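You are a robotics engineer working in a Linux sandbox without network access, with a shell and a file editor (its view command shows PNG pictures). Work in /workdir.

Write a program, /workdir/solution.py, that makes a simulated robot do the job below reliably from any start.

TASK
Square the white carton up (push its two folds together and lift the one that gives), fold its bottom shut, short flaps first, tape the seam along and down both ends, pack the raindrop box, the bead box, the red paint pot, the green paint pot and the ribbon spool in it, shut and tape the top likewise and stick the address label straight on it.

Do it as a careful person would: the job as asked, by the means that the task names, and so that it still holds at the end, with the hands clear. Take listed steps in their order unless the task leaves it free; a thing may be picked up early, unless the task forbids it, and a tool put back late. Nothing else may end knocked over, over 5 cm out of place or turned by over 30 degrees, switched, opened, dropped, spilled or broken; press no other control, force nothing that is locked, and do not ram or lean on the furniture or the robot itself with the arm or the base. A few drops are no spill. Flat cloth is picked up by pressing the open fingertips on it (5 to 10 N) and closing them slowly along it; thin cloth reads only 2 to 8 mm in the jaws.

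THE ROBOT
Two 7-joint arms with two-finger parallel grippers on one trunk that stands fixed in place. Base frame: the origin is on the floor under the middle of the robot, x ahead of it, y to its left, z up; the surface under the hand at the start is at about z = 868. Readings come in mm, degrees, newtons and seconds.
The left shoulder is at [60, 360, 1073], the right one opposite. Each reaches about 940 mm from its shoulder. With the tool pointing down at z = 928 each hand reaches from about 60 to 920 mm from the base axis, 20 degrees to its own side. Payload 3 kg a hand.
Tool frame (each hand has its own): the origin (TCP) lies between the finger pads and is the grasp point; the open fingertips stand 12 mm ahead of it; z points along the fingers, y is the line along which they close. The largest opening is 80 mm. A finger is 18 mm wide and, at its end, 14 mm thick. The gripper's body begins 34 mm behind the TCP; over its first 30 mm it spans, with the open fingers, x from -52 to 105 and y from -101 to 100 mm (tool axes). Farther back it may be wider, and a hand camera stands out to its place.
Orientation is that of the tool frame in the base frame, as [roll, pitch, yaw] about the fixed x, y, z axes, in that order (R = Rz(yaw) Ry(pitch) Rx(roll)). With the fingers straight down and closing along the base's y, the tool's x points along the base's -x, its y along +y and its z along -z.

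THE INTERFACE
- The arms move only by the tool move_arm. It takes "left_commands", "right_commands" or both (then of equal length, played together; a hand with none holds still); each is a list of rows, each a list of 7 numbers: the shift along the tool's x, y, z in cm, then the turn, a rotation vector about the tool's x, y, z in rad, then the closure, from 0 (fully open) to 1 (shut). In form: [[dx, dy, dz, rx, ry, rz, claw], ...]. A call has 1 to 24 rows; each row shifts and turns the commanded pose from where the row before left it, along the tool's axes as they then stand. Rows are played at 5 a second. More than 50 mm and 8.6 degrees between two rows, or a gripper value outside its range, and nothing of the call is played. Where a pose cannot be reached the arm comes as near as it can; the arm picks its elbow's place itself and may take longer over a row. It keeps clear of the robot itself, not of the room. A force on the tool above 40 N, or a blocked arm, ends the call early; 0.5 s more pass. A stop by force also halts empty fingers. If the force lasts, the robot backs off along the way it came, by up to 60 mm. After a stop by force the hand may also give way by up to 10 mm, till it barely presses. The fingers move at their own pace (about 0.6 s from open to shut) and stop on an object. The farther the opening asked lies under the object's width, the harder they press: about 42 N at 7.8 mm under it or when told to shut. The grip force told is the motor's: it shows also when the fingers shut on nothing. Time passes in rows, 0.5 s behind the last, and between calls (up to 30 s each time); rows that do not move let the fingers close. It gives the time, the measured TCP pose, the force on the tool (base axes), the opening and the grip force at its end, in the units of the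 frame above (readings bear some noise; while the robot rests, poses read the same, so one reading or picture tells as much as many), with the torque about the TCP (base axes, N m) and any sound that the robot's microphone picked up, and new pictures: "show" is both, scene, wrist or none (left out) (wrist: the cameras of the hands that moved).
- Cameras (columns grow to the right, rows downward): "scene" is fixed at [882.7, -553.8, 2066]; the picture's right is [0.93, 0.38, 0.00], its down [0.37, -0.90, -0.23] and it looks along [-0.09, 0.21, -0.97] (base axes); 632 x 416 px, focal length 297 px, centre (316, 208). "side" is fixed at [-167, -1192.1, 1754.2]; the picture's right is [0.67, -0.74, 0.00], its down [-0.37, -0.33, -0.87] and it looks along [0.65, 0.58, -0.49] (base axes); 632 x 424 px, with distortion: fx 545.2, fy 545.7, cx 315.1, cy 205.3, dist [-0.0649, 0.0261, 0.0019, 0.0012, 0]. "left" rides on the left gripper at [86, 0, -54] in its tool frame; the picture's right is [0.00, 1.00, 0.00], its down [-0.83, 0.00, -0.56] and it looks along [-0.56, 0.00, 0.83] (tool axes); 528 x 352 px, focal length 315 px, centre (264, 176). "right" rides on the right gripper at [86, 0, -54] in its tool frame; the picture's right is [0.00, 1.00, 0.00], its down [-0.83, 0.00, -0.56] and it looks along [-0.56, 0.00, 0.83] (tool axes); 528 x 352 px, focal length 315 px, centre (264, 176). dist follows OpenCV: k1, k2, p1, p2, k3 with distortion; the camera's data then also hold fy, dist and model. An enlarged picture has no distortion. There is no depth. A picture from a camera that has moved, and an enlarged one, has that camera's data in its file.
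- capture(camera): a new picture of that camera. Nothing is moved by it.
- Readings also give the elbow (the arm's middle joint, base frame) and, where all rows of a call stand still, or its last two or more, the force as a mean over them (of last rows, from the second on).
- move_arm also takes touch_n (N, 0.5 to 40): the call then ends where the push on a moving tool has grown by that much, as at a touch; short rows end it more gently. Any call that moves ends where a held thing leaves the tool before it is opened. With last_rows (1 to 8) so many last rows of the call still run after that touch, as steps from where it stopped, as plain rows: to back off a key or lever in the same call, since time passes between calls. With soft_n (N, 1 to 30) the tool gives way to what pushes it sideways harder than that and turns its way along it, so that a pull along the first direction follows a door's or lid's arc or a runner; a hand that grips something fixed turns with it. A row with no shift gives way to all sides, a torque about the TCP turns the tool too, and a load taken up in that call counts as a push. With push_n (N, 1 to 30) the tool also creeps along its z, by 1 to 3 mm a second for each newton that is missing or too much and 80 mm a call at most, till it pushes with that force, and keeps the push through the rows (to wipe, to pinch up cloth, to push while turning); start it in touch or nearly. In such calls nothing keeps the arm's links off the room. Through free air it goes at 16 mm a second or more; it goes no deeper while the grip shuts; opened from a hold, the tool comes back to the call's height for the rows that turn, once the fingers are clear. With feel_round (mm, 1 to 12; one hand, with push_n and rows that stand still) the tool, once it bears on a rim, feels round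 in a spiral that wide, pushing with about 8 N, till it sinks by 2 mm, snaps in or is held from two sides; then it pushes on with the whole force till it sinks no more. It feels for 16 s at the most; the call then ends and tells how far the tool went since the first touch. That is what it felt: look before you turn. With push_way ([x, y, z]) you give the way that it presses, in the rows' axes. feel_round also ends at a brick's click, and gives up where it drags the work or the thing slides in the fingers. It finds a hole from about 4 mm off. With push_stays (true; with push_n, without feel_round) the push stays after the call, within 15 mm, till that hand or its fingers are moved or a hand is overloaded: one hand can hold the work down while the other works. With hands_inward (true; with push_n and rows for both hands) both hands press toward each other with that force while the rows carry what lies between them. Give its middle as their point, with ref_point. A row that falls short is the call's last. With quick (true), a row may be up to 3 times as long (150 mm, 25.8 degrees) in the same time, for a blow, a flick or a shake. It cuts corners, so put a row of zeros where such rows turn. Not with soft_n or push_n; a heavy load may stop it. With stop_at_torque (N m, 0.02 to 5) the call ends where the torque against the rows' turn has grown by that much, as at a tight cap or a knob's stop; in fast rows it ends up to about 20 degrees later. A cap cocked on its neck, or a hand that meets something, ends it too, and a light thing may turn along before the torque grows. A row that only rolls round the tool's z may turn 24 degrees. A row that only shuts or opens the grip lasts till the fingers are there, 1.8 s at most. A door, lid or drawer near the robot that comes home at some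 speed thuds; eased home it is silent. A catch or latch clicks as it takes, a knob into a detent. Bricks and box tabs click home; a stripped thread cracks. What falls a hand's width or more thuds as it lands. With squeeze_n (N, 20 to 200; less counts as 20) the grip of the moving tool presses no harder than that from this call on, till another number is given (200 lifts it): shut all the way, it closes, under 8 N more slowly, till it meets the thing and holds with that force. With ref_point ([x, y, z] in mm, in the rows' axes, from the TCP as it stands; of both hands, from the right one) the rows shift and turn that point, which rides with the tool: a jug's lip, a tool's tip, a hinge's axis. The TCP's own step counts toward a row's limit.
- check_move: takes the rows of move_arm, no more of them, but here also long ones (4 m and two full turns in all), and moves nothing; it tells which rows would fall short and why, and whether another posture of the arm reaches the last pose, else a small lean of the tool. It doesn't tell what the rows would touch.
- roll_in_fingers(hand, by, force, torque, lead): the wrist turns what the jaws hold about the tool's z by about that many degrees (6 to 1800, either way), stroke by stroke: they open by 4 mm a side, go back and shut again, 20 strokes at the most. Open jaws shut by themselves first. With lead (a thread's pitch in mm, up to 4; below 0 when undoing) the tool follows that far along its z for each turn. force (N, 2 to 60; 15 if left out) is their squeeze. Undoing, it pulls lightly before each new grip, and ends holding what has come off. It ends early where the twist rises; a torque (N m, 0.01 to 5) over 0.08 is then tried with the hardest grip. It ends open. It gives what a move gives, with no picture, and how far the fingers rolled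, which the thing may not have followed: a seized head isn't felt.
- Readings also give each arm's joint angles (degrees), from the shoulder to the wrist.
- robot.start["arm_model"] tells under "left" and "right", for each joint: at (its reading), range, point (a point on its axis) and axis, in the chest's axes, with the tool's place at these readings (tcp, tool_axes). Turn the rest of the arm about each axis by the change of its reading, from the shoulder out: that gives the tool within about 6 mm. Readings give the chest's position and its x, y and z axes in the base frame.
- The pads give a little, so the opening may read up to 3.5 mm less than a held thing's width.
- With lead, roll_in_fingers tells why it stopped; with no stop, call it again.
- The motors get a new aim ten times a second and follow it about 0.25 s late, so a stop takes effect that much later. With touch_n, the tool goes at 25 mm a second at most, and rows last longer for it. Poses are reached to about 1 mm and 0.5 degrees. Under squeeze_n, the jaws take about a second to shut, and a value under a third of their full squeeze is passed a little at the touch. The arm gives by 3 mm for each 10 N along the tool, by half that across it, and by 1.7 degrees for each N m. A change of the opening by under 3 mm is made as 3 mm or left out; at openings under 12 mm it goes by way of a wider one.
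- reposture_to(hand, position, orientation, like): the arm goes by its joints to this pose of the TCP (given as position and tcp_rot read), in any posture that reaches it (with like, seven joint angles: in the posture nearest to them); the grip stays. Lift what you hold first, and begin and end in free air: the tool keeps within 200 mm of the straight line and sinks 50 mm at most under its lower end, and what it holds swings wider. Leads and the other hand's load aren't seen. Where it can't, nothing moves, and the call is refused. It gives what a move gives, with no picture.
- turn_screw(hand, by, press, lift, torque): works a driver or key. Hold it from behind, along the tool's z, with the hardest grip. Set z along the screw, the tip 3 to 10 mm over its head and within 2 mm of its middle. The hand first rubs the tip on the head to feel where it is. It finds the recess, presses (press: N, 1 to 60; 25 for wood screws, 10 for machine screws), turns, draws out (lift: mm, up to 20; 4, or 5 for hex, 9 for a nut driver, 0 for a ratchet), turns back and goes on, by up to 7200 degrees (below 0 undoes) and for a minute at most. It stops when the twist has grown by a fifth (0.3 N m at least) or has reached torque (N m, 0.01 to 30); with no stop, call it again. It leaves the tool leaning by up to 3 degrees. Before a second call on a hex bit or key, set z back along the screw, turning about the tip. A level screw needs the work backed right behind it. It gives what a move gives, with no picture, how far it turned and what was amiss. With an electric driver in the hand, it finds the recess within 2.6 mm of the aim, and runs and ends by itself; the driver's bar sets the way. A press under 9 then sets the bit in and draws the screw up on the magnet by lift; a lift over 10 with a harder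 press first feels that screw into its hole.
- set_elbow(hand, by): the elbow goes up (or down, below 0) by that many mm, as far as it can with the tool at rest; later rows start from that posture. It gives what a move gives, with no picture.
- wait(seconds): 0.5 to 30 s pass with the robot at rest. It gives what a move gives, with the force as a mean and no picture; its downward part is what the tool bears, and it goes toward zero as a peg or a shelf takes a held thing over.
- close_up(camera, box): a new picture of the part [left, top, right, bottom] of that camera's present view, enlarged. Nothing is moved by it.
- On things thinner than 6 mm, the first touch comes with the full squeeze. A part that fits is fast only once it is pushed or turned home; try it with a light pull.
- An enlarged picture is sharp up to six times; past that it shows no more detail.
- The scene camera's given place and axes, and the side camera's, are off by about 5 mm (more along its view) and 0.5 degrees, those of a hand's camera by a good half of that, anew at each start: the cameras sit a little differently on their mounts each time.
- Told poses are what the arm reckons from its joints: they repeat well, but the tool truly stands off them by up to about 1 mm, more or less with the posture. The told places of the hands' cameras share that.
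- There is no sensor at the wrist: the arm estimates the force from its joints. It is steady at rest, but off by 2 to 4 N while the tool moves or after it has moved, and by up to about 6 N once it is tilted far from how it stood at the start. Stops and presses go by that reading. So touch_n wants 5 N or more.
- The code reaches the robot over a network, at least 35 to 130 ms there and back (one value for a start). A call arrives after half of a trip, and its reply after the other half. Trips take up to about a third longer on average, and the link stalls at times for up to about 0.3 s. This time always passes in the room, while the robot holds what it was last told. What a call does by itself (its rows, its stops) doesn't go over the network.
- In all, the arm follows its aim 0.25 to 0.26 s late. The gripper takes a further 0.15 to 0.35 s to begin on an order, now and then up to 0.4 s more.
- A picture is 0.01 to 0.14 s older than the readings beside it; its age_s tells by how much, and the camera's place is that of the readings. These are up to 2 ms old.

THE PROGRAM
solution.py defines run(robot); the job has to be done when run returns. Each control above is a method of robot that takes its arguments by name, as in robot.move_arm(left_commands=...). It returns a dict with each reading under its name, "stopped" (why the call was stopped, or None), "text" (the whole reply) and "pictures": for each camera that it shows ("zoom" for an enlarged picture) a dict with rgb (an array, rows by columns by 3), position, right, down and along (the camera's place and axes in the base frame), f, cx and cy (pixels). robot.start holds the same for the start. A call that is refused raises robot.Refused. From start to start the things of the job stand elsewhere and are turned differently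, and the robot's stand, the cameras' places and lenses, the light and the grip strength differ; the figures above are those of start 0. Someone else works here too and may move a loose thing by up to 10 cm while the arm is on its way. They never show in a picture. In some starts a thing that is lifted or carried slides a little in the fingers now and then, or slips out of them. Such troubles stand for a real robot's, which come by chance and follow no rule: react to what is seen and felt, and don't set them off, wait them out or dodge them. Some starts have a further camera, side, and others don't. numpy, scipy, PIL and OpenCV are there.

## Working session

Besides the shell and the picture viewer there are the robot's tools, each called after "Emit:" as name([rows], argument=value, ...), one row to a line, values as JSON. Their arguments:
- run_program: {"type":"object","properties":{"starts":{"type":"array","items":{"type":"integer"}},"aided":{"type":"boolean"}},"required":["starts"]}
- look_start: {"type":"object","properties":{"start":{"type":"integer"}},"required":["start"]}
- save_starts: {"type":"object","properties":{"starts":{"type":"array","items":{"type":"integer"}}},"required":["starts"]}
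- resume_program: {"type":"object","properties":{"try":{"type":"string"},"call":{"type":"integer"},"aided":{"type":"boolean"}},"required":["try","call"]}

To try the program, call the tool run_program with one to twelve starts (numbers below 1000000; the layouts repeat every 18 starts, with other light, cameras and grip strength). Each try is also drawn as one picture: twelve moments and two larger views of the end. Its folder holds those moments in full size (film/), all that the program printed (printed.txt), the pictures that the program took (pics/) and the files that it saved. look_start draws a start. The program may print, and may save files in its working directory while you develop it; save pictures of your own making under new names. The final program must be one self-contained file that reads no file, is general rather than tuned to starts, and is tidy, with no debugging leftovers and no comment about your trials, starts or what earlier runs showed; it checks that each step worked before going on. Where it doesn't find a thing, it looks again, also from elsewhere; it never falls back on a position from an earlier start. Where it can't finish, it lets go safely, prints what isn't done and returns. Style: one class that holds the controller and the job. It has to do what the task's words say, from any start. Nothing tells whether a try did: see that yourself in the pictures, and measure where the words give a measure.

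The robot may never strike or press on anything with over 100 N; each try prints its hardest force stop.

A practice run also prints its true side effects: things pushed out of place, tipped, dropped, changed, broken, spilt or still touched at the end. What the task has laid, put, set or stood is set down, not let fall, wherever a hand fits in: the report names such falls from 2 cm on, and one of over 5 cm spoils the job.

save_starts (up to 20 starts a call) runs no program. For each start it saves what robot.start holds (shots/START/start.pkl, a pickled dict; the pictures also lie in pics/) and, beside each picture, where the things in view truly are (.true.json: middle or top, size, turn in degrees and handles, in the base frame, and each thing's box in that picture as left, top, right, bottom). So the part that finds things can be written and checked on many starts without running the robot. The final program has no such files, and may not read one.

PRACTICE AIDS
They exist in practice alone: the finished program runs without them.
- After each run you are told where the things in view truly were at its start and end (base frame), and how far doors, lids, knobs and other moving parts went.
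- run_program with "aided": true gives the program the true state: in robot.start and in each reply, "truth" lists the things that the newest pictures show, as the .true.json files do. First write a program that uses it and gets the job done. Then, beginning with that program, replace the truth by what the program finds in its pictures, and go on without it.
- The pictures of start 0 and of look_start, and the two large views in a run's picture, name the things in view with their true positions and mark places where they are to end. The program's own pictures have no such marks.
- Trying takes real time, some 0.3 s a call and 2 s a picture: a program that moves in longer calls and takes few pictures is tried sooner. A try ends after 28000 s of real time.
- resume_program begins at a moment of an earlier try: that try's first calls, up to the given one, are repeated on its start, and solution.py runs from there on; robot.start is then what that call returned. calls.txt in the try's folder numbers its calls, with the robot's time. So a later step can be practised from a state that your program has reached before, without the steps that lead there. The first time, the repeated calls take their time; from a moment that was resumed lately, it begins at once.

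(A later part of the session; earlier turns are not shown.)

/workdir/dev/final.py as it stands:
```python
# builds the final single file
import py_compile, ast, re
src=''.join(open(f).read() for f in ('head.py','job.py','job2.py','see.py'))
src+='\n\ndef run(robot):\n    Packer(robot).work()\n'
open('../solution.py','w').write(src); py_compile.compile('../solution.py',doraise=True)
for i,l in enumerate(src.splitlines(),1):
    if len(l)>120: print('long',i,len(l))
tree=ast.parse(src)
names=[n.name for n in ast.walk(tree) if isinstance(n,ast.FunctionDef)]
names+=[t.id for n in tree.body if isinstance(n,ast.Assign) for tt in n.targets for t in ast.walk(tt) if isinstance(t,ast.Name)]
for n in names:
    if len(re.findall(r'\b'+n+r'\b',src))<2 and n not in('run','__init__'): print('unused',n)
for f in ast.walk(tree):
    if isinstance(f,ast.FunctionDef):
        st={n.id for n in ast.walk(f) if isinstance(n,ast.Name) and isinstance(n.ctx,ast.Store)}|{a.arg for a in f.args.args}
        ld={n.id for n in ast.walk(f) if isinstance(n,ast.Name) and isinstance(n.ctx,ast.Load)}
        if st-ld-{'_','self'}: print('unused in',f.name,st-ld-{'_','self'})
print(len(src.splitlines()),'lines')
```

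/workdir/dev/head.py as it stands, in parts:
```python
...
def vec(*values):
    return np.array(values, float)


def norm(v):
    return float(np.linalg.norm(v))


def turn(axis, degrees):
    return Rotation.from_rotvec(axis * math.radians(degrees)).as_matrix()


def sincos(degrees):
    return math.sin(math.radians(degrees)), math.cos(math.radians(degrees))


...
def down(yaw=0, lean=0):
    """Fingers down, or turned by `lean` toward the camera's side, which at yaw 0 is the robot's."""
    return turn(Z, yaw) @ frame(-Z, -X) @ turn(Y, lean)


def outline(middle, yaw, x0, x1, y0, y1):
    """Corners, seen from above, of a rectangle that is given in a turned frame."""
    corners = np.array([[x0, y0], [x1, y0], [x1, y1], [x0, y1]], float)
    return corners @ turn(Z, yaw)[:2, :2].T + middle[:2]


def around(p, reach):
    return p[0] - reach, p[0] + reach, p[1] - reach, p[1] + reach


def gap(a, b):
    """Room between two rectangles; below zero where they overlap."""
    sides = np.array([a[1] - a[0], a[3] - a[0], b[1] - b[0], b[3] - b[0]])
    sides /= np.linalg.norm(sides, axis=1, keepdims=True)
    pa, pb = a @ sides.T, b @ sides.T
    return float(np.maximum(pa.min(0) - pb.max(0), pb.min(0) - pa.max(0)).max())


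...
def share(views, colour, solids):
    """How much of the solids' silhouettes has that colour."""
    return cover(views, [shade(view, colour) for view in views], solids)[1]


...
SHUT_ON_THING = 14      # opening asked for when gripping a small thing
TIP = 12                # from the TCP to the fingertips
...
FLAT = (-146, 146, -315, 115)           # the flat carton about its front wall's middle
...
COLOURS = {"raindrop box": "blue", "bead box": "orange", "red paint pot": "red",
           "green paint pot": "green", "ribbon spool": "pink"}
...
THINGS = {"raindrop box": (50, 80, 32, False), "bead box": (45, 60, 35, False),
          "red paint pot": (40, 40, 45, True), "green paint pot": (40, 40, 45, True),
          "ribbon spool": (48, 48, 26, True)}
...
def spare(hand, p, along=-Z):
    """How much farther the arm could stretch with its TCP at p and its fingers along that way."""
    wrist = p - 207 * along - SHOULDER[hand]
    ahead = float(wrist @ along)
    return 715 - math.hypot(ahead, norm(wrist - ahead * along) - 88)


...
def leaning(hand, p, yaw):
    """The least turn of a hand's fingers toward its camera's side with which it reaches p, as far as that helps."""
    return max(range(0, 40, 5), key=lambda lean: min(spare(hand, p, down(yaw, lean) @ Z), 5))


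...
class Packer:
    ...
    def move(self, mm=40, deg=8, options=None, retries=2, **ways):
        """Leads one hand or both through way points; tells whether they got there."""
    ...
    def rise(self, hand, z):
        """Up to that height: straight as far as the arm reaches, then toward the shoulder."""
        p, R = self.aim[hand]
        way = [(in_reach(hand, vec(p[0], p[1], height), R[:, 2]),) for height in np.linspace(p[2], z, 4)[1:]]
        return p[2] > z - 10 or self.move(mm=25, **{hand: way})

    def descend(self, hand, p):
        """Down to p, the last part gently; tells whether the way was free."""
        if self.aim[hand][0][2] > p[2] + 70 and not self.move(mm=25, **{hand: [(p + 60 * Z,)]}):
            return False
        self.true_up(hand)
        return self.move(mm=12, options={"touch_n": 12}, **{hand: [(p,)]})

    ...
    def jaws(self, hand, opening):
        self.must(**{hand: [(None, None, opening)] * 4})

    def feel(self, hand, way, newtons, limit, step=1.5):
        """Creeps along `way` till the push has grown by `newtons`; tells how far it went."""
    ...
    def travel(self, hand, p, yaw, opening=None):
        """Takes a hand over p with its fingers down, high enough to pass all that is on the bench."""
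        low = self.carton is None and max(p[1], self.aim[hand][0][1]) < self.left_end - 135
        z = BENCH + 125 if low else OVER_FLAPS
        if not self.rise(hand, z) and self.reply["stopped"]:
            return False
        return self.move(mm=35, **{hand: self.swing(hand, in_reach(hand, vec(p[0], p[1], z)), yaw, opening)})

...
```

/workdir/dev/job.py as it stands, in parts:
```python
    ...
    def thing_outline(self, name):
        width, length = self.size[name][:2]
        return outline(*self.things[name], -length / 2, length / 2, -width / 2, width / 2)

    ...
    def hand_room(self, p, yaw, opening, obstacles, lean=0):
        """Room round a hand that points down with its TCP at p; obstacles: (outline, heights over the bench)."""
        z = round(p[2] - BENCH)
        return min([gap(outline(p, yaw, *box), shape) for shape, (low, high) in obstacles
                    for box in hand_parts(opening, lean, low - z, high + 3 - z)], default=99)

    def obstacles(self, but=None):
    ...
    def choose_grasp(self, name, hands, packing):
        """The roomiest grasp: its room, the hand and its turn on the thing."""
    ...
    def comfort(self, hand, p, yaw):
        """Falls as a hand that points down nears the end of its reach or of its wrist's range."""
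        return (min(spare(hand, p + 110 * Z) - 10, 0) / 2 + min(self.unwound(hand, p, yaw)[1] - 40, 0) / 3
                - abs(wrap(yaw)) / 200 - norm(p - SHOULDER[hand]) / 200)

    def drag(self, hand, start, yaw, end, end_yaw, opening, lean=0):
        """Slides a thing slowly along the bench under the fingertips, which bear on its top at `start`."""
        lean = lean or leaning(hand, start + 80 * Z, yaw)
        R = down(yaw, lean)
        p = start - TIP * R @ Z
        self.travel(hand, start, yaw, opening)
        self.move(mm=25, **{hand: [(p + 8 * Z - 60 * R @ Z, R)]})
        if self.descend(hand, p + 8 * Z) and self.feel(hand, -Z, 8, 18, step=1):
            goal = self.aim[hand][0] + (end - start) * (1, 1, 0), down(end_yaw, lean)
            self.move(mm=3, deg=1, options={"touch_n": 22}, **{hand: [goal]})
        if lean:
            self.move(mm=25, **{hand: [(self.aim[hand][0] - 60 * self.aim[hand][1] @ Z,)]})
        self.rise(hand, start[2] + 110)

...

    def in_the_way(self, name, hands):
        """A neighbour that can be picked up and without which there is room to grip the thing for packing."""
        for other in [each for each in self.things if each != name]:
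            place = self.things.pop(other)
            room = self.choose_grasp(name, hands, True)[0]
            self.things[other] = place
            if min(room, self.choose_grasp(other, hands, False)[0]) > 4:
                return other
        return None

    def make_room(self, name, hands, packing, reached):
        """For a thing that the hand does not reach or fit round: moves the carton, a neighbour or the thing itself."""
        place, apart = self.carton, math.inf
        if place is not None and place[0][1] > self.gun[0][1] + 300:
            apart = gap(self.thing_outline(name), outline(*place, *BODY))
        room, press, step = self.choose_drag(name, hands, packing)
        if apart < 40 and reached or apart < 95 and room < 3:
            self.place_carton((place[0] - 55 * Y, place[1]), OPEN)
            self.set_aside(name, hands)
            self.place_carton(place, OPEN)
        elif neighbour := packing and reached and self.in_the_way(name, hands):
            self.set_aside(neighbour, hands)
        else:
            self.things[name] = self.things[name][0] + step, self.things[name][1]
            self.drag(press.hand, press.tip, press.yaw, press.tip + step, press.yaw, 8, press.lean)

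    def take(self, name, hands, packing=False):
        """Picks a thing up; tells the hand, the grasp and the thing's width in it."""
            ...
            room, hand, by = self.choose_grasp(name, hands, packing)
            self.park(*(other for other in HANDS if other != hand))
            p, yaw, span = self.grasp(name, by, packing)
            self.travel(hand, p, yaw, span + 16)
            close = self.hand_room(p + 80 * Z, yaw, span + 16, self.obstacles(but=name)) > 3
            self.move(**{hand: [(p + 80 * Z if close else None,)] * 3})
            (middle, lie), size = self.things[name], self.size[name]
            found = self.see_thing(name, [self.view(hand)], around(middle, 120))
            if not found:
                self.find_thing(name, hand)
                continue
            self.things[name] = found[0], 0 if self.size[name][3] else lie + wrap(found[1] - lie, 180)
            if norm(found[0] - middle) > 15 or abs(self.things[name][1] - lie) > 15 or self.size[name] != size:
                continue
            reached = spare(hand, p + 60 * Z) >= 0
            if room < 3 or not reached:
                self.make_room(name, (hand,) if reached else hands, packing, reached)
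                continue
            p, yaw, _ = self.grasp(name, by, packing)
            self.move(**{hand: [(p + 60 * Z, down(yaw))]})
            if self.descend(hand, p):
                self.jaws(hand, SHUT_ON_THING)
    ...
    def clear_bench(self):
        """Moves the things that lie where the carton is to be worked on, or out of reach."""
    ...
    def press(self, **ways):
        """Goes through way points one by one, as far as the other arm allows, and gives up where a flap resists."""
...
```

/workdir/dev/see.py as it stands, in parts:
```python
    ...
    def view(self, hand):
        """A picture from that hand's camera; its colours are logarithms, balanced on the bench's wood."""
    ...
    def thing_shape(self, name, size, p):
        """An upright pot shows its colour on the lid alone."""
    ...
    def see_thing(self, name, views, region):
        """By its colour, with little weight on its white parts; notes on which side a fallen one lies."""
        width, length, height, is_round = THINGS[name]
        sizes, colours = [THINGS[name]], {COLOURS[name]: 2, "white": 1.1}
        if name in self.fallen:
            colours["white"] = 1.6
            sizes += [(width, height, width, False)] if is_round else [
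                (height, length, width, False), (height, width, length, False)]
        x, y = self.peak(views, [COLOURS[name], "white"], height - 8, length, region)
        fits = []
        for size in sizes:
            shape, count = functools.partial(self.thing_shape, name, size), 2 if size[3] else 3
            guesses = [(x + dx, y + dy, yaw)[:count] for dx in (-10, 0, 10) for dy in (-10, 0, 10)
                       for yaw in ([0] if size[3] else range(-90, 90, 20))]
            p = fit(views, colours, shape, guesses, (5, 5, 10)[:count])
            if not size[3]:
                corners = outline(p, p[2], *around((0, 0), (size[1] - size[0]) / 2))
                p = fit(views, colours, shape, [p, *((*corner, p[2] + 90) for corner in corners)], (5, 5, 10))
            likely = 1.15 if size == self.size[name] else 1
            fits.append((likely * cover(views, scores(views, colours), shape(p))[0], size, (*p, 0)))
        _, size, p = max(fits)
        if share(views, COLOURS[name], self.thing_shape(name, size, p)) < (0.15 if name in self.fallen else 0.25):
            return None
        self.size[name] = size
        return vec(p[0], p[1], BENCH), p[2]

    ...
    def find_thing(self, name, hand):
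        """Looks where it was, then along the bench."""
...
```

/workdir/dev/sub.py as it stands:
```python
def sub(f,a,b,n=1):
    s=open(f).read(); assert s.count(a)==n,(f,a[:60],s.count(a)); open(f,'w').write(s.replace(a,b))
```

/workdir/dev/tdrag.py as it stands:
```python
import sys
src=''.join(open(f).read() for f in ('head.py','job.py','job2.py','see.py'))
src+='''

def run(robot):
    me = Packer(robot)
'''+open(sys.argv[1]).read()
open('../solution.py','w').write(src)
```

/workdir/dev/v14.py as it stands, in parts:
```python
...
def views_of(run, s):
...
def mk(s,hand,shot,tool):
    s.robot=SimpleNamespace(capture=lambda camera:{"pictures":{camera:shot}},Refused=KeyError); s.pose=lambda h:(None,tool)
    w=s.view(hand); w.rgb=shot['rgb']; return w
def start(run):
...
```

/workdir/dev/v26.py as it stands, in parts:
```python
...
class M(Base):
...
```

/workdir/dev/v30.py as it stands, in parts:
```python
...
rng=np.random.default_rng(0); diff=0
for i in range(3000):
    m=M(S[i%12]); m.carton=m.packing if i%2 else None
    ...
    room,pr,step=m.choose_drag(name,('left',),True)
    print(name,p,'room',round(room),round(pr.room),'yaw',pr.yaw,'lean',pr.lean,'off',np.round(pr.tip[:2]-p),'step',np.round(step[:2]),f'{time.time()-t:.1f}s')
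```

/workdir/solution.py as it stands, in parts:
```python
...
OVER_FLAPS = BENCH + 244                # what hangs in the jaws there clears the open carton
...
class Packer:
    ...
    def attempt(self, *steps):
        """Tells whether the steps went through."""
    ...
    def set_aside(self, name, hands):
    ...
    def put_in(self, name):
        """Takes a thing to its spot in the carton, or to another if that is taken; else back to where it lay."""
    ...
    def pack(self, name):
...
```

View /workdir/pics/s.png

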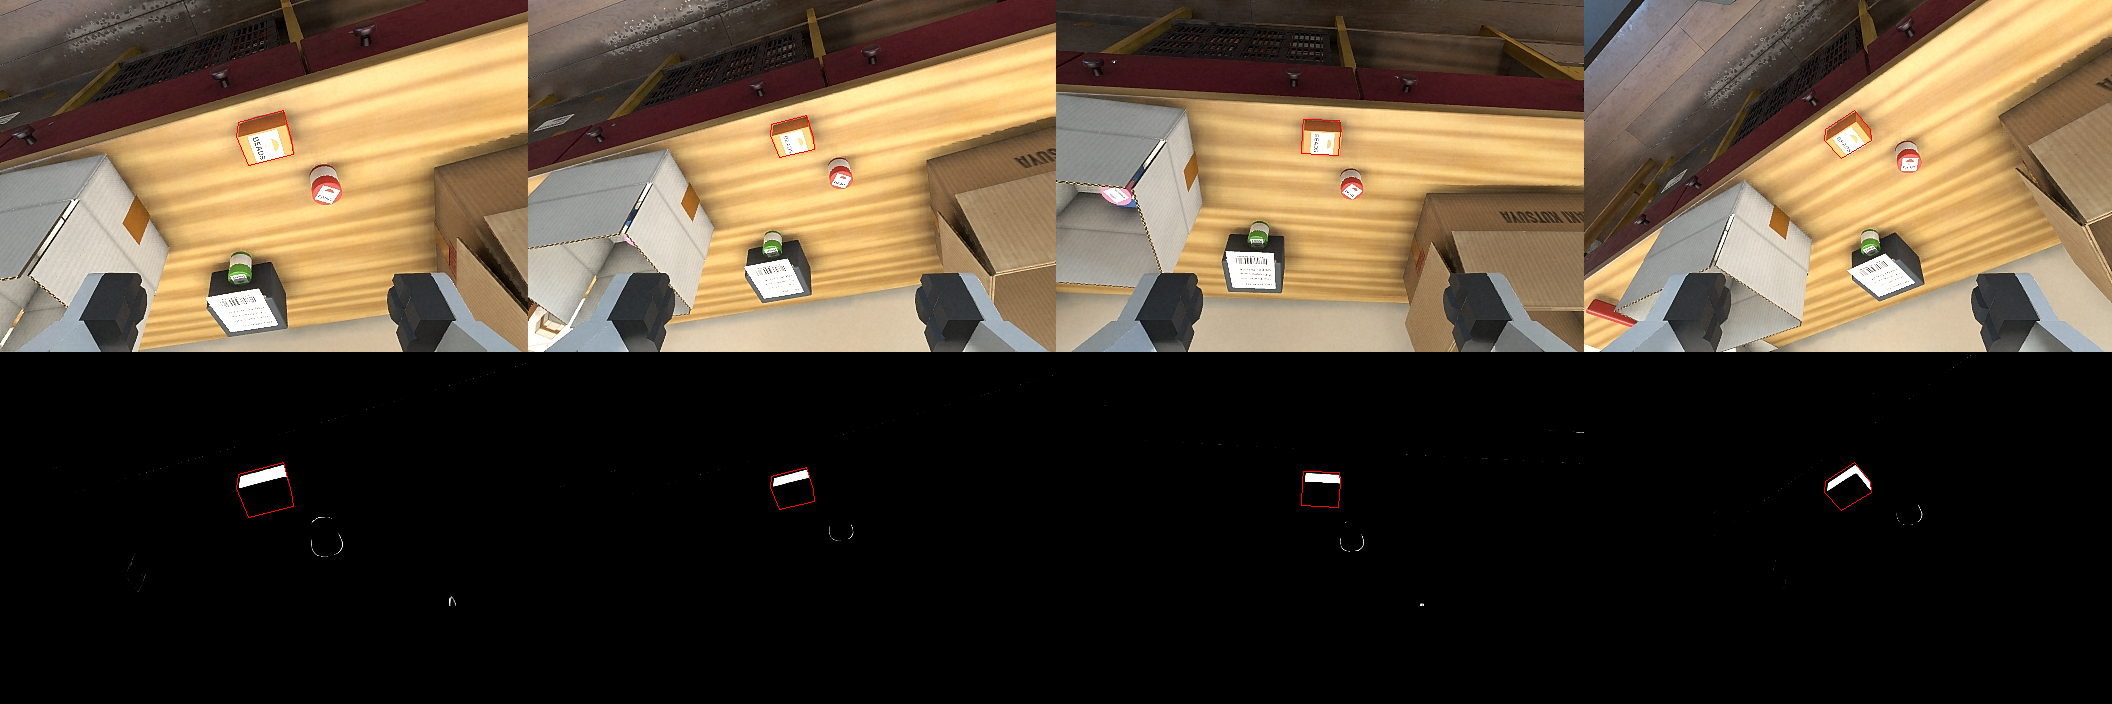

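```bash
cd /workdir/dev; cat > e35.py <<'E'
from sub import sub
sub('see.py','''        if share(views, COLOURS[name], self.thing_shape(name, size, p)) < (0.15 if name in self.fallen else 0.25):
            return None
''','''        pale = name in self.fallen or any(self.wood[view.hand][0] > 220 for view in views)      # or overexposed
        if share(views, COLOURS[name], self.thing_shape(name, size, p)) < (0.15 if pale else 0.25):
            return None
''')
s=open('job.py').read()
a=s.index('    def drag(self'); b=s.index('    def in_the_way(self')
s=s[:a]+'''    def drag(self, hand, start, yaw, end, end_yaw, opening, lean=0, grip=False):
        """Slides a thing slowly along the bench, with the fingertips at `start`: on its top, or gripping it."""
        lean = lean or leaning(hand, start + 80 * Z, yaw)
        R = down(yaw, lean)
        p = start - TIP * R @ Z + (0 if grip else 8) * Z
        self.travel(hand, start, yaw, opening)
        self.move(mm=25, **{hand: [(p - (90 if grip else 60) * R @ Z, R)]})
        if self.descend(hand, p) and (grip or self.feel(hand, -Z, 8, 18, step=1)):
            if grip:
                self.jaws(hand, SHUT_ON_THING)
            goal = self.aim[hand][0] + (end - start) * (1, 1, 0), down(end_yaw, lean)
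            self.move(mm=3, deg=1, options={"touch_n": 22}, **{hand: [goal]})
            if grip:
                self.jaws(hand, opening)
        if lean:
            self.move(mm=25, **{hand: [(self.aim[hand][0] - 70 * self.aim[hand][1] @ Z,)]})
        self.rise(hand, start[2] + 110)

    def presses(self, name):
        """Ways to bear on a thing's top."""
        (middle, lie), (width, length, height, _) = self.things[name], self.size[name]
        spots = [0 * X] + [part * turn(Z, way) @ X for way in range(0, 360, 45) for part in (0.5, 1)]
        for yaw, lean, spot in itertools.product(range(0, 360, 15), (0, 20, 35), spots):
            off = turn(Z, lie) @ (spot * (length / 2 - 4, width / 2 - 4, 0))
            corner = 7 * turn(Z, yaw) @ X if lean else 0        # a leaning fingertip bears with its edge
            yield SimpleNamespace(grip=False, yaw=yaw, lean=lean, opening=8, off=off,
                                  tip=middle + off + height * Z - corner, cost=norm(off) / 1.5)

    def grips(self, name):
        """Ways to take a thing by its sides, with the hand leaning enough to reach under the label."""
        (middle, lie), (width, length, _, is_round) = self.things[name], self.size[name]
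        for by, lean, back in itertools.product(range(0, 360, 15 if is_round else 90), (30, 45), (0, 6, 12, 18)):
            span, depth = (length, width) if by % 180 else (width, length)
            if span < 65 and back <= (6 if is_round else depth / 2 - 8):
                off = back * turn(Z, lie + by) @ X
                yield SimpleNamespace(grip=True, yaw=lie + by, lean=lean, opening=span + 16, off=off, cost=back / 4,
                                      tip=middle + off + 22 * Z + TIP * down(lie + by, lean) @ Z)

    def hold_room(self, hold, step, obstacles):
        """Room round the hand that presses or grips a thing, once that has slid by `step`."""
        p = hold.tip + step - TIP * down(hold.yaw, hold.lean) @ Z
        if not hold.grip:
            p[2] += 9 * sincos(hold.lean)[0] - 4
        return self.hand_room(p, hold.yaw, hold.opening, obstacles, hold.lean)

    def best_holds(self, name, hands, obstacles):
        """The presses and grips with most room and reach."""
        found = []
        for hand in hands:
            for hold in (*self.presses(name), *self.grips(name)):
                hold.hand, hold.room = hand, self.hold_room(hold, 0, obstacles)
                reach = spare(hand, hold.tip + 80 * Z, down(hold.yaw, hold.lean) @ Z)
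                hold.ease = (min(hold.room, 30) / 4 + 2 * min(hold.room - 8, 0) + 6 * min(reach - 5, 0)
                             + self.comfort(hand, hold.tip, hold.yaw) - hold.cost - math.sqrt(2 * hold.lean))
                found.append(hold)
        found.sort(key=lambda hold: -hold.ease)
        return [hold for hold in found[:40] if hold.ease > found[0].ease - 12]

    def choose_drag(self, name, hands, packing):
        """How to slide a thing to where the hand has room and reach to grip it: the room for that, hold and step."""
        (middle, lie), obstacles, base = self.things[name], self.obstacles(but=name), self.thing_outline(name)
        if self.carton is None:
            obstacles.append((outline(*self.flat, *FLAT), (0, 10)))

        def worth(step):
            gaps = []
            for part in (0.5, 1):
                self.things[name] = middle + part * step, lie
                gaps += [gap(self.thing_outline(name), shape) for shape, _ in obstacles]
            return (min(self.choose_grasp(name, hands, packing)[0], 14) + 2 * min(*gaps, 10) - norm(step) / 50
                    + 10 * min(middle[0] + step[0] - self.edge - 45, 0)
                    + min(max(spare(hand, middle + step + 110 * Z) for hand in hands) - 10, 0) / 2)

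        def tipping(hold, step):
            """How far outside its base a pressed thing would bear on the bench."""
            ahead = step / norm(step) * (0.6 * self.size[name][2] - (0 if hold.lean else 9))
            return 0 if hold.grip else max(gap(outline(middle + hold.off + ahead, 0, -1, 1, -1, 1), base), 0)

        holds, plans = self.best_holds(name, hands, obstacles), []
        for step in (turn(Z, way) @ X * far for way in range(0, 360, 30) for far in (30, 55, 80)):
            value = worth(step)
            for hold in holds:
                room = min(self.hold_room(hold, part * step, obstacles) for part in (0.25, 0.6, 1))
                plans.append((value + hold.ease + 2 * min(room - 6, 0) - 3 * tipping(hold, step),
                              min(room, hold.room), hold, step))
        self.things[name] = middle, lie
        return max(plans, key=lambda plan: plan[0])[1:]

'''+s[b:]
open('job.py','w').write(s)
sub('job.py','''room, press, step = self.choose_drag''','''room, hold, step = self.choose_drag''')
sub('job.py','''self.drag(press.hand, press.tip, press.yaw, press.tip + step, press.yaw, 8, press.lean)''',
 '''self.drag(hold.hand, hold.tip, hold.yaw, hold.tip + step, hold.yaw, hold.opening, hold.lean, hold.grip)''')
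sub('job.py','''            if not found:
                self.find_thing(name, hand)
                continue
            self.things[name] = found''','''            if not found:
                self.find_thing(name, hand)
                if room >= 3:
                    continue
                found = self.things[name]       # the label may hide it from close by
            self.things[name] = found''')
E
python3 e35.py; sed -i "s/'lean',pr.lean,/'lean',pr.lean,'grip',pr.grip,/; s/np.round(pr.tip\[:2\]-p)/np.round(pr.off[:2])/; s/range(3000)/range(300)/" v30.py; python3 v30.py; python3 - <<'E'
from v14 import *
s,P,names,V=start('136_start13021')
Q=views_of('139_start13021',s)
for n in ('1069','1356','1371','1373','1375','1377','1379','1381','1387'):
    v=mk(s,*Q[n+'_left']); print(n,round(s.wood['left'][0]),end=' ')
    for name,p in (('bead box',(519,225)),('red paint pot',(608,285)),('green paint pot',(756,109)),('raindrop box',(600,200)),('ribbon spool',(600,200))):
        f=s.see_thing(name,[v],around(vec(*p),220)); print(name[:3],f and (np.round(f[0][:2]),round(f[1])),end=' ')
    print()
E
```

```text
new bad 0 of 0
differences 0 0.0 0.0
bead box (742, 81) room -11 9 yaw 0 lean 0 grip False off [-19.  11.] step [-80.   0.] 1.9s
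bead box (719, 172) room 20 20 yaw 330 lean 0 grip False off [0. 0.] step [ 0. 30.] 4.8s
bead box (702, 150) room 8 28 yaw 345 lean 0 grip False off [0. 0.] step [40. 69.] 4.9s
bead box (760, 100) room -3 -3 yaw 180 lean 35 grip False off [-7.  9.] step [-69.  40.] 2.3s
raindrop box (758, 100) room 10 10 yaw 180 lean 35 grip False off [-15.  25.] step [-40.  69.] 1.9s
ribbon spool (760, 121) room 6 6 yaw 180 lean 45 grip True off [-6.  0.] step [-80.   0.] 2.6s
green paint pot (764, 100) room -3 -3 yaw 180 lean 45 grip True off [-6.  0.] step [-69.  40.] 2.6s
raindrop box (881, 190) room 12 12 yaw 90 lean 20 grip False off [-36.   0.] step [ 0. 80.] 2.4s
bead box (800, 15) room 4 4 yaw 240 lean 0 grip False off [-26.   0.] step [ 15. -26.] 1.5s
ribbon spool (810, 14) room -21 -21 yaw 225 lean 20 grip False off [-14.  14.] step [ -0. -55.] 2.4s
ribbon spool (830, 186) room 10 10 yaw 90 lean 0 grip False off [-7.  7.] step [ 0. 55.] 4.2s
1069 232 bea None red None gre (array([755., 111.]), 0) rai None rib None 
1356 221 bea None red None gre (array([756., 111.]), 0) rai None rib None 
1371 248 bea (array([523., 227.]), -14) red (array([597., 286.]), 0) gre None rai None rib None 
1373 249 bea (array([521., 227.]), -15) red (array([595., 287.]), 0) gre (array([756., 114.]), 0) rai None rib None 
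1375 229 bea (array([512., 226.]), 3) red (array([596., 284.]), 0) gre (array([749., 114.]), 0) rai None rib None 
1377 250 bea (array([522., 227.]), -84) red (array([600., 290.]), 0) gre (array([754., 114.]), 0) rai None rib None 
1379 252 bea None red (array([601., 284.]), 0) gre (array([755., 112.]), 0) rai None rib None 
1381 250 bea None red (array([601., 286.]), 0) gre (array([754., 112.]), 0) rai None rib None 
1387 257 bea None red None gre (array([754., 110.]), 0) rai None rib None 
```

```bash
cd /workdir/dev; python3 - <<'E'
b=open('body8.txt').read()
b=b.replace('print(me.attempt(lambda: me.set_aside("bead box", ("left",))))','print(me.attempt(lambda: me.put_in("bead box"), lambda: me.things.pop("bead box")))')
b=b.replace('(("ribbon spool", 761), ("green paint pot", 762), ("bead box", 757))','(("ribbon spool", 761), ("green paint pot", 768))').replace('lambda: me.pack(name)))','lambda: me.put_in(name), lambda: me.things.pop(name)))')
b=b.replace('        me.find_thing(name, "left")\n        h =','        me.rise("left", OVER_FLAPS)\n        me.find_thing(name, "left")\n        h =')
open('body9.txt','w').write(b)
E
python3 tdrag.py body9.txt; python3 -m py_compile ../solution.py; tail -14 body9.txt
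```

```text
    np.set_printoptions(precision=0, suppress=True)
    print(me.attempt(lambda: me.put_in("bead box"), lambda: me.things.pop("bead box")))
    def shove(name, x, lie=0):
        me.rise("left", OVER_FLAPS)
        me.find_thing(name, "left")
        h = me.size[name][2]
        p = me.things[name][0]
        me.drag("left", p + vec(-3, 0, h), 180, vec(x - 3, 112, BENCH + h), 180, 8, 35)
        me.things[name] = vec(x, 112, BENCH), 0
        me.find_thing(name, "left")
        print("shoved", name, me.things[name])
    for name, x in (("ribbon spool", 761), ("green paint pot", 768)):
        print(name, me.attempt(lambda: shove(name, x), lambda: me.put_in(name), lambda: me.things.pop(name)))
    me.park(*HANDS)
```

Emit:
resume_program(try="136_start13021", call=569)

```text
start 13021: the program ran to its end; ended at 1324 s after 226 calls; force stops 0; side effects: none; picture: runs/140_start13021/film.png
truly, at the start (base frame, mm): white carton middle [660.0, -130.0, 870.0], turned -90.0 degrees; raindrop box middle [650.0, 55.0, 884.0], turned -87.0 degrees; white carton inside top [620.0, -130.0, 971.0], turned -90.0 degrees; bead box middle [719.0, 172.0, 885.0], turned 91.0 degrees; red paint pot middle [608.0, 285.0, 890.0], turned 53.0 degrees; green paint pot middle [545.0, 125.0, 890.0], turned -90.0 degrees; ribbon spool middle [645.0, 167.0, 881.0], turned -178.0 degrees; address label middle [808.0, 100.0, 943.0], turned -90.0 degrees; white carton back bottom flap middle [564.0, -330.0, 881.0], turned to 0.0 degrees (shut 90.0, open 0.0); white carton right bottom flap middle [567.0, -345.0, 873.0], turned to -0.0 degrees (shut 90.0, open 0.0); white carton front bottom flap middle [564.0, -130.0, 870.0], turned to 0.0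 degrees (shut 90.0, open 0.0); white carton left bottom flap middle [568.0, -115.0, 877.0], turned to 0.0 degrees (shut 90.0, open 0.0); white carton back wall middle [660.0, -330.0, 881.0], turned to 178.0 degrees (shut 90.0, open 0.0); white carton right wall middle [660.0, -345.0, 873.0], turned to 2.0 degrees (shut 90.0, open 0.0); white carton left wall middle [660.0, -115.0, 877.0], turned to 2.0 degrees (shut 90.0, open 0.0); white carton back top flap middle [756.0, -330.0, 881.0], turned to 0.0 degrees (shut 90.0, open 0.0)
truly, at the end (base frame, mm): white carton middle [478.0, -109.0, 915.0], turned 86.0 degrees; raindrop box middle [633.0, -116.0, 892.0], turned -94.0 degrees; white carton inside top [580.0, -116.0, 876.0], turned 86.0 degrees; bead box middle [508.0, -110.0, 893.0], turned 177.0 degrees; red paint pot middle [608.0, 285.0, 890.0], turned 53.0 degrees; green paint pot middle [568.0, -138.0, 898.0], turned -178.0 degrees; ribbon spool middle [619.0, -114.0, 921.0], turned 149.0 degrees; address label middle [808.0, 100.0, 943.0], turned -90.0 degrees; white carton left top flap middle [571.0, -230.0, 1008.0], turned to 0.0 degrees (shut 90.0, open 0.0); white carton front top flap middle [479.0, -109.0, 1012.0], turned to 1.1 degrees (shut 90.0, open 0.0); white carton left wall middle [572.0, -230.0, 916.0], turned to 88.3 degrees (shut 90.0, open 0.0)
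truly, parts that move: white carton back bottom flap turns from 90 (shut) to 0 (open) degrees: 0 at the start, 0 to 89.8 on the way, 89.8 at the end; white carton right bottom flap turns from 90 (shut) to 0 (open) degrees: -0 at the start, -0 to 89.8 on the way, 89.8 at the end; white carton front bottom flap turns from 90 (shut) to 0 (open) degrees: 0 at the start, 0 to 89.8 on the way, 89.8 at the end; white carton left bottom flap turns from 90 (shut) to 0 (open) degrees: 0 at the start, 0 to 89.8 on the way, 89.8 at the end; white carton back wall turns from 90 (shut) to 0 (open) degrees: 178 at the start, 91.7 to 178 on the way, 91.7 at the end; white carton right wall turns from 90 (shut) to 0 (open) degrees: 2 at the start, 2 to 88.3 on the way, 88.3 at the end; white carton left wall turns from 90 (shut) to 0 (open) degrees: 2 at the start, 2 to 88.3 on the way, 88.3 at the end; white carton back top flap turns from 90 (shut) to 0 (open) degrees: 0 at the start, -1 to 0.1 on the way, -0.5 at the end
840.1 take ('bead box', ('left',))
849.1 make_room ('bead box', ('left',), True, True)
849.1 place_carton ((array([ 582., -169.,  868.]), 87.1627824653834), (0, 0, 0, 0))
906.6 set_aside ('bead box', ('left',))
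906.6 take ('bead box', ('left',))
914.1 make_room ('bead box', ('left',), False, True)
914.1 drag ('left', array([745.,  83., 882.]), np.float64(184.51084469338832), array([665.,  83., 882.]), np.float64(184.51084469338832), 61, 45, True)
981.8 place_carton ((array([ 582., -114.,  868.]), 87.1627824653834), (0, 0, 0, 0))
True
1087.1 drag ('left', array([649., 166., 894.]), 180, array([758., 112., 894.]), 180, 8, 35)
shoved ribbon spool (array([759., 113., 868.]), 0)
1121.3 take ('ribbon spool', ('left',))
1126.5 make_room ('ribbon spool', ('left',), True, True)
1126.5 drag ('left', array([759., 115., 882.]), 180, array([679., 115., 882.]), 180, 64, 45, True)
ribbon spool True
1197.7 drag ('left', array([542., 126., 913.]), 180, array([765., 112., 913.]), 180, 8, 35)
shoved green paint pot (array([757., 113., 868.]), 0)
1239.6 take ('green paint pot', ('left',))
1253.6 make_room ('green paint pot', ('left',), True, True)
1253.6 drag ('left', array([760., 112., 882.]), 180, array([691., 152., 882.]), 180, 56, 45, True)
green paint pot True
```

```bash
cd /workdir/dev; mkdir -p bak/s141; cp head.py job.py job2.py see.py bak/s141/; python3 final.py; cp ../solution.py bak/solution_141.py
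cat > v32.py <<'E'
import sys; w=sys.argv[1]; sys.argv=['x',w,'1','0']
exec(open('v26.py').read())
def drag(s,hand,a,yaw,b,y2,op,lean=0,grip=False):
    name=s.cur; s.true[name]=s.true[name][0]+(b-a),s.true[name][1]
    s.log.append(f'drag {name[:4]} {hand[0]} yaw{yaw:.0f} lean{lean} grip{int(grip)} off{np.round((a-s.true[name][0]+(b-a))[:2])} step{np.round((b-a)[:2])}')
M.drag=drag
for k,d in enumerate(S):
    m=M(d); m.clear_bench(); m.carton=m.packing
    for n in THINGS: m.take(n,('left',),True); del m.things[n]
    print(k,[x for x in m.log if not x.startswith('aside')])
E
(python3 v32.py old > /tmp/o.txt 2>&1 &); python3 v32.py new; sleep 5; cat /tmp/o.txt; sed -n '/def take/,/def set_down/p' job.py
```

```text
1818 lines
new bad 0 of 0
0 ['drag rain l yaw285 lean0 grip0 off[0. 0.] step[ 0. 30.]']
1 []
2 ['drag rain l yaw285 lean0 grip0 off[0. 0.] step[48. 28.]']
3 []
4 ['drag bead l yaw0 lean0 grip0 off[0. 0.] step[-26.  15.]', 'drag rain l yaw270 lean0 grip0 off[0. 0.] step[55.  0.]']
5 ['drag rain l yaw0 lean0 grip0 off[0. 0.] step[-55.   0.]']
6 []
7 ['drag rain l yaw0 lean0 grip0 off[0. 0.] step[-26.  15.]']
8 []
9 []
10 []
11 ['drag rain l yaw0 lean0 grip0 off[0. 0.] step[-80.   0.]']
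old bad 0 of 0
0 ['drag rain l yaw240 lean0 grip0 off[0. 0.] step[ 0. 30.]']
1 []
2 ['drag rain l yaw285 lean0 grip0 off[0. 0.] step[48. 28.]']
3 []
4 ['drag bead l yaw0 lean0 grip0 off[0. 0.] step[-26.  15.]', 'drag rain l yaw285 lean0 grip0 off[0. 0.] step[55.  0.]']
5 ['drag rain l yaw180 lean0 grip0 off[0. 0.] step[-55.   0.]']
6 []
7 ['drag rain l yaw195 lean0 grip0 off[0. 0.] step[-26.  15.]']
8 []
9 []
10 []
11 ['drag rain l yaw195 lean0 grip0 off[0. 0.] step[-80.   0.]']
    def take(self, name, hands, packing=False):
        """Picks a thing up; tells the hand, the grasp and the thing's width in it."""
        for tries in range(10):
            room, hand, by = self.choose_grasp(name, hands, packing)
            self.park(*(other for other in HANDS if other != hand))
            p, yaw, span = self.grasp(name, by, packing)
            self.travel(hand, p, yaw, span + 16)
            close = self.hand_room(p + 80 * Z, yaw, span + 16, self.obstacles(but=name)) > 3
            self.move(**{hand: [(p + 80 * Z if close else None,)] * 3})
            (middle, lie), size = self.things[name], self.size[name]
            found = self.see_thing(name, [self.view(hand)], around(middle, 120))
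            if not found:
                self.find_thing(name, hand)
                if room >= 3:
                    continue
                found = self.things[name]       # the label may hide it from close by
            self.things[name] = found[0], 0 if self.size[name][3] else lie + wrap(found[1] - lie, 180)
            if norm(found[0] - middle) > 15 or abs(self.things[name][1] - lie) > 15 or self.size[name] != size:
                continue
            reached = spare(hand, p + 60 * Z) >= 0
            if room < 3 or not reached:
                self.make_room(name, (hand,) if reached else hands, packing, reached)
                continue
            p, yaw, _ = self.grasp(name, by, packing)
            self.move(**{hand: [(p + 60 * Z, down(yaw))]})
            if self.descend(hand, p):
                self.jaws(hand, SHUT_ON_THING)
                self.rise(hand, p[2] + 15)
                if self.holds(hand, span) or name in self.fallen and self.carries(hand):
                    return hand, p, yaw, span
                self.move(mm=12, options={"touch_n": 6}, **{hand: [(p,)]})
                self.jaws(hand, span + 16)
            if tries > 2:
                self.fallen.add(name)
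        raise Stuck(f"could not pick up the {name}")

    def set_down(self, hand, p, above=14):
    def take_gun(self):
        """Grips the handle with one finger slid up against the roll, which keeps the gun from twisting."""
        for _ in range(4):
            self.find_gun()
            self.reposture("right", *self.aim["right"], ELBOW_OUT)
            middle, yaw = self.gun
            nose = turn(Z, yaw) @ X
            p = middle + turn(Z, yaw) @ GUN_GRIP - 10 * nose
            self.must(right=self.swing("right", p + 110 * Z, yaw, 52) + [(p + 60 * Z, turn(Z, yaw) @ GUN_HAND)] * 3)
            if (self.stayed(self.gun, self.gun_shape, "red", "right")
                    and self.move(mm=15, options={"touch_n": 10}, right=[(p,)])):
                self.jaws("right", GUN_HANDLE + 7)
                self.shift(mm=3, right=15 * nose)
                self.jaws("right", 0)
                if self.holds("right", GUN_HANDLE):
                    self.seated, self.sag = self.handle_width(), 0
                    return
                self.jaws("right", 52)
            self.shift(right=120 * Z)
        raise Stuck("could not pick up the tape gun")

    def check_gun(self):
        """Notes how far it has sagged in the jaws, which brings its handle nearer to the camera."""
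        self.sag = 34 * math.log(self.handle_width() / self.seated)
        if abs(self.sag) > 6:
            raise Stuck("the tape gun has slipped in the jaws")

    def gun_tipping(self, place):
        """Way from lying to nearly upright with the nose on the bench; level, it would sag in the jaws."""
        middle, yaw = place
        start, end = middle + turn(Z, yaw) @ GUN_GRIP, vec(self.edge + 20, self.station[0][1] - 300, 0)
        way = []
        for k in np.linspace(0, 1, 9):
            G = turn(Z, yaw + (-5 - yaw) * k) @ turn(Y, 45 * k) @ turn(X, 60 * k)
            p = start + (end - start) * k
            p[2] = BENCH + (G @ (GUN_GRIP - GUN_TOE))[2]
            way.append((p, G @ GUN_HAND))
        return way

    def roller_at(self, x, z, slope, y=0):
        """Way point that puts the gun's roller there; at slope 90 its nose points down.

        Beside the carton the gun is turned to the right, or its handle would meet the forearm."""
        s, c = sincos(slope)
        nose, roll = vec(c, 0, -s), vec(s, 0, c)
        G = turn(Z, (self.carton[1] + 5) * y / 270) @ np.column_stack([nose, roll, np.cross(nose, roll)])
        return self.at(*(vec(x, y, z) + G @ (GUN_GRIP - GUN_ROLLER)), G @ turn(Y, -self.sag) @ GUN_HAND, 0)

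    def roll_on_end(self, end, first, last, slope):
        """Feels for an end wall and rolls along it, anew till the tape is heard to take on the first half.

        The gun gives in the jaws, so keeping it on the wall takes a growing lead."""
        lead = float(np.interp(self.reply["right_grip_force"], (22, 42), (15, 10))) * (1 if end > 0 else 0.7)
        for _ in range(4):
            self.must(mm=10, right=[self.roller_at(end * (ON_END + 9), first, slope)])
            gone = self.feel("right", turn(Z, self.carton[1]) @ X * -end, 5, 18) or 18
            way = [self.roller_at(end * (ON_END + 9 - gone - k * lead), first + k * (last - first), slope)
                   for k in (0.55, 1)]
            self.heard = ""
            self.must(mm=8, right=way[:1])
            if "rip" in self.heard:
                self.must(mm=8, right=way[1:])
                return
            self.must(mm=10, right=[self.roller_at(end * (ON_END + 9), (first + last) / 2, slope)])
        raise Stuck("the tape does not stick")

    def roll_on_top(self, stops, z, free):
        """Rolls along the seam with an even force; tells the roller's last height."""
        for x in stops:
            self.must(mm=10, right=[self.roller_at(x, z, 84)])
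            z += 0.2 * float(np.clip(self.force("right")[2] - free[2] - ROLLING, -6, 6))
        return z

    def roll_over_edge(self, z):
        """Tips the gun back over the near edge, with the shoulder turned so that the handle passes it."""
        for x, slope in ((HALF_LONG, 84), (ON_END - 7, 62), (ON_END - 3, 40)):
            self.must(mm=10, deg=6, right=[self.roller_at(-x, z, slope)])
            shoulder, lean = self.joints("right")[:2]
            if shoulder < -20 and -11.5 < lean < 9 and abs(lean) > 2.5:     # the upper arm is nearly upright
                self.swivel("right", shoulder + 8)
        self.must(mm=10, deg=6, right=[self.roller_at(-ON_END - 8, 8, 30), self.roller_at(-ON_END - 9, -4, 27)])

    def roll_tape(self):
        """Up the far end, along the seam, down the near end, and off."""
        far, near = ON_END, -ON_END
        self.must(mm=25, deg=5, right=self.gun_tipping(self.gun))
        for stop in ((-20, TOP_UPTURNED - 20 - self.top, 45, -270), (70, 30, 65, -150), (far + 10, 26, 72)):
            self.way_back.insert(0, self.roller_at(*stop))
            self.must(mm=25, deg=5, right=self.way_back[:1])
            self.check_gun()
        beside = self.way_back[1:]
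        self.way_back.insert(0, self.roller_at(far + 10, 0, 78))
        self.must(mm=20, right=[self.way_back[0], self.roller_at(far + 10, -TAPE_END, 84),
                                self.roller_at(far + 9, -TAPE_END, 90)])
        free = self.force("right")
        self.roll_on_end(1, -TAPE_END, 0, 91)
        self.heard = ""
        self.must(mm=8, right=[self.roller_at(far, 2, 90), self.roller_at(far - 3, 20, 84)])
        self.way_back = [self.roller_at(40, 45, 80)] + beside
        self.check_gun()
        self.must(mm=8, right=[self.roller_at(HALF_LONG - 11, 20, 84)])
        gone = self.feel("right", -Z, ROLLING - 2, 16, step=1)
        if gone is None:
            raise Stuck("the tape gun did not meet the carton's top")
        z = self.roll_on_top((HALF_LONG - 16, 85, 55, 20, -20), 20 - gone, free)
        self.shift(left=15 * Z, right=2 * Z)       # pressed at rest, the gun would creep round in the jaws
        self.must(left=[self.at(-90, 100, 50, turn(Y, -30) @ down(), 0),
                        self.on_long_flap("left", 90, 0, 20, off=20, tilt=40),
                        self.on_long_flap("left", 90, 0, 20, off=4, tilt=40)])
        self.feel("left", -Z, 18, 14)
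        z = self.roll_on_top((-24, -55, -85, -HALF_LONG + 10), z, free)
        self.way_back = [self.roller_at(near - 105, -TAPE_END + 15, 78), self.roller_at(-200, -20, 70, y=-150),
                         self.roller_at(-90, -20, 45, y=-270)]
        self.roll_over_edge(z + 6)
        whole = "snap" not in self.heard
        self.roll_on_end(-1, -16, -TAPE_END, 27)
        self.must(mm=6, deg=4, right=[self.roller_at(near - 4, -TAPE_END, 30), self.roller_at(near - 5, -TAPE_END, 50)])
        self.must(mm=20, right=self.way_back[:1])
        if not whole:
            raise Stuck("the tape parted")

    def lay_gun(self, way):
        """Takes the gun along the way, as far as it stays in the jaws, and lets go where it bears."""
        for point in way:
            if self.holds("right", GUN_HANDLE):
                self.move(mm=25, deg=5, options={"touch_n": 14} if point is way[-1] else None, right=[point])
        self.way_back = []
        self.move(right=[(None, None, 52)] * 4 + [(self.aim["right"][0] + 120 * Z,)])

    def tidy_gun(self, home):
        """Slides the gun to its place, if it has come to lie elsewhere."""
        for _ in range(3):
            self.find_gun()
            if norm(self.gun[0] - home[0]) < 22 and abs(self.gun[1] - home[1]) < 12:
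                break
            self.take_gun()
            self.lay_gun(self.gun_tipping(home)[:1])
        self.park("right")

    def tape(self):
        """Tapes the seam and puts the gun back; if the gun slips out, it is picked up where it fell."""
        home = None
        for _ in range(5):
            if not self.attempt(self.fetch_carton):
                self.withdraw()
                self.find_carton()
            self.find_gun()
            done = self.attempt(self.hold_flaps)
            if done:
                self.take_gun()
                home = home or self.gun
                done = self.attempt(self.roll_tape)
                self.lay_gun(self.way_back + self.gun_tipping(home)[::-1])
            self.move(left=[(self.aim["left"][0] + 80 * Z,)])
            self.flaps = ()
            self.find_carton()
            if done and self.tape_shows():
                self.tidy_gun(home)
                return
            self.flaps = AJAR
            self.find_carton()
        raise Stuck("could not tape the seam")
```

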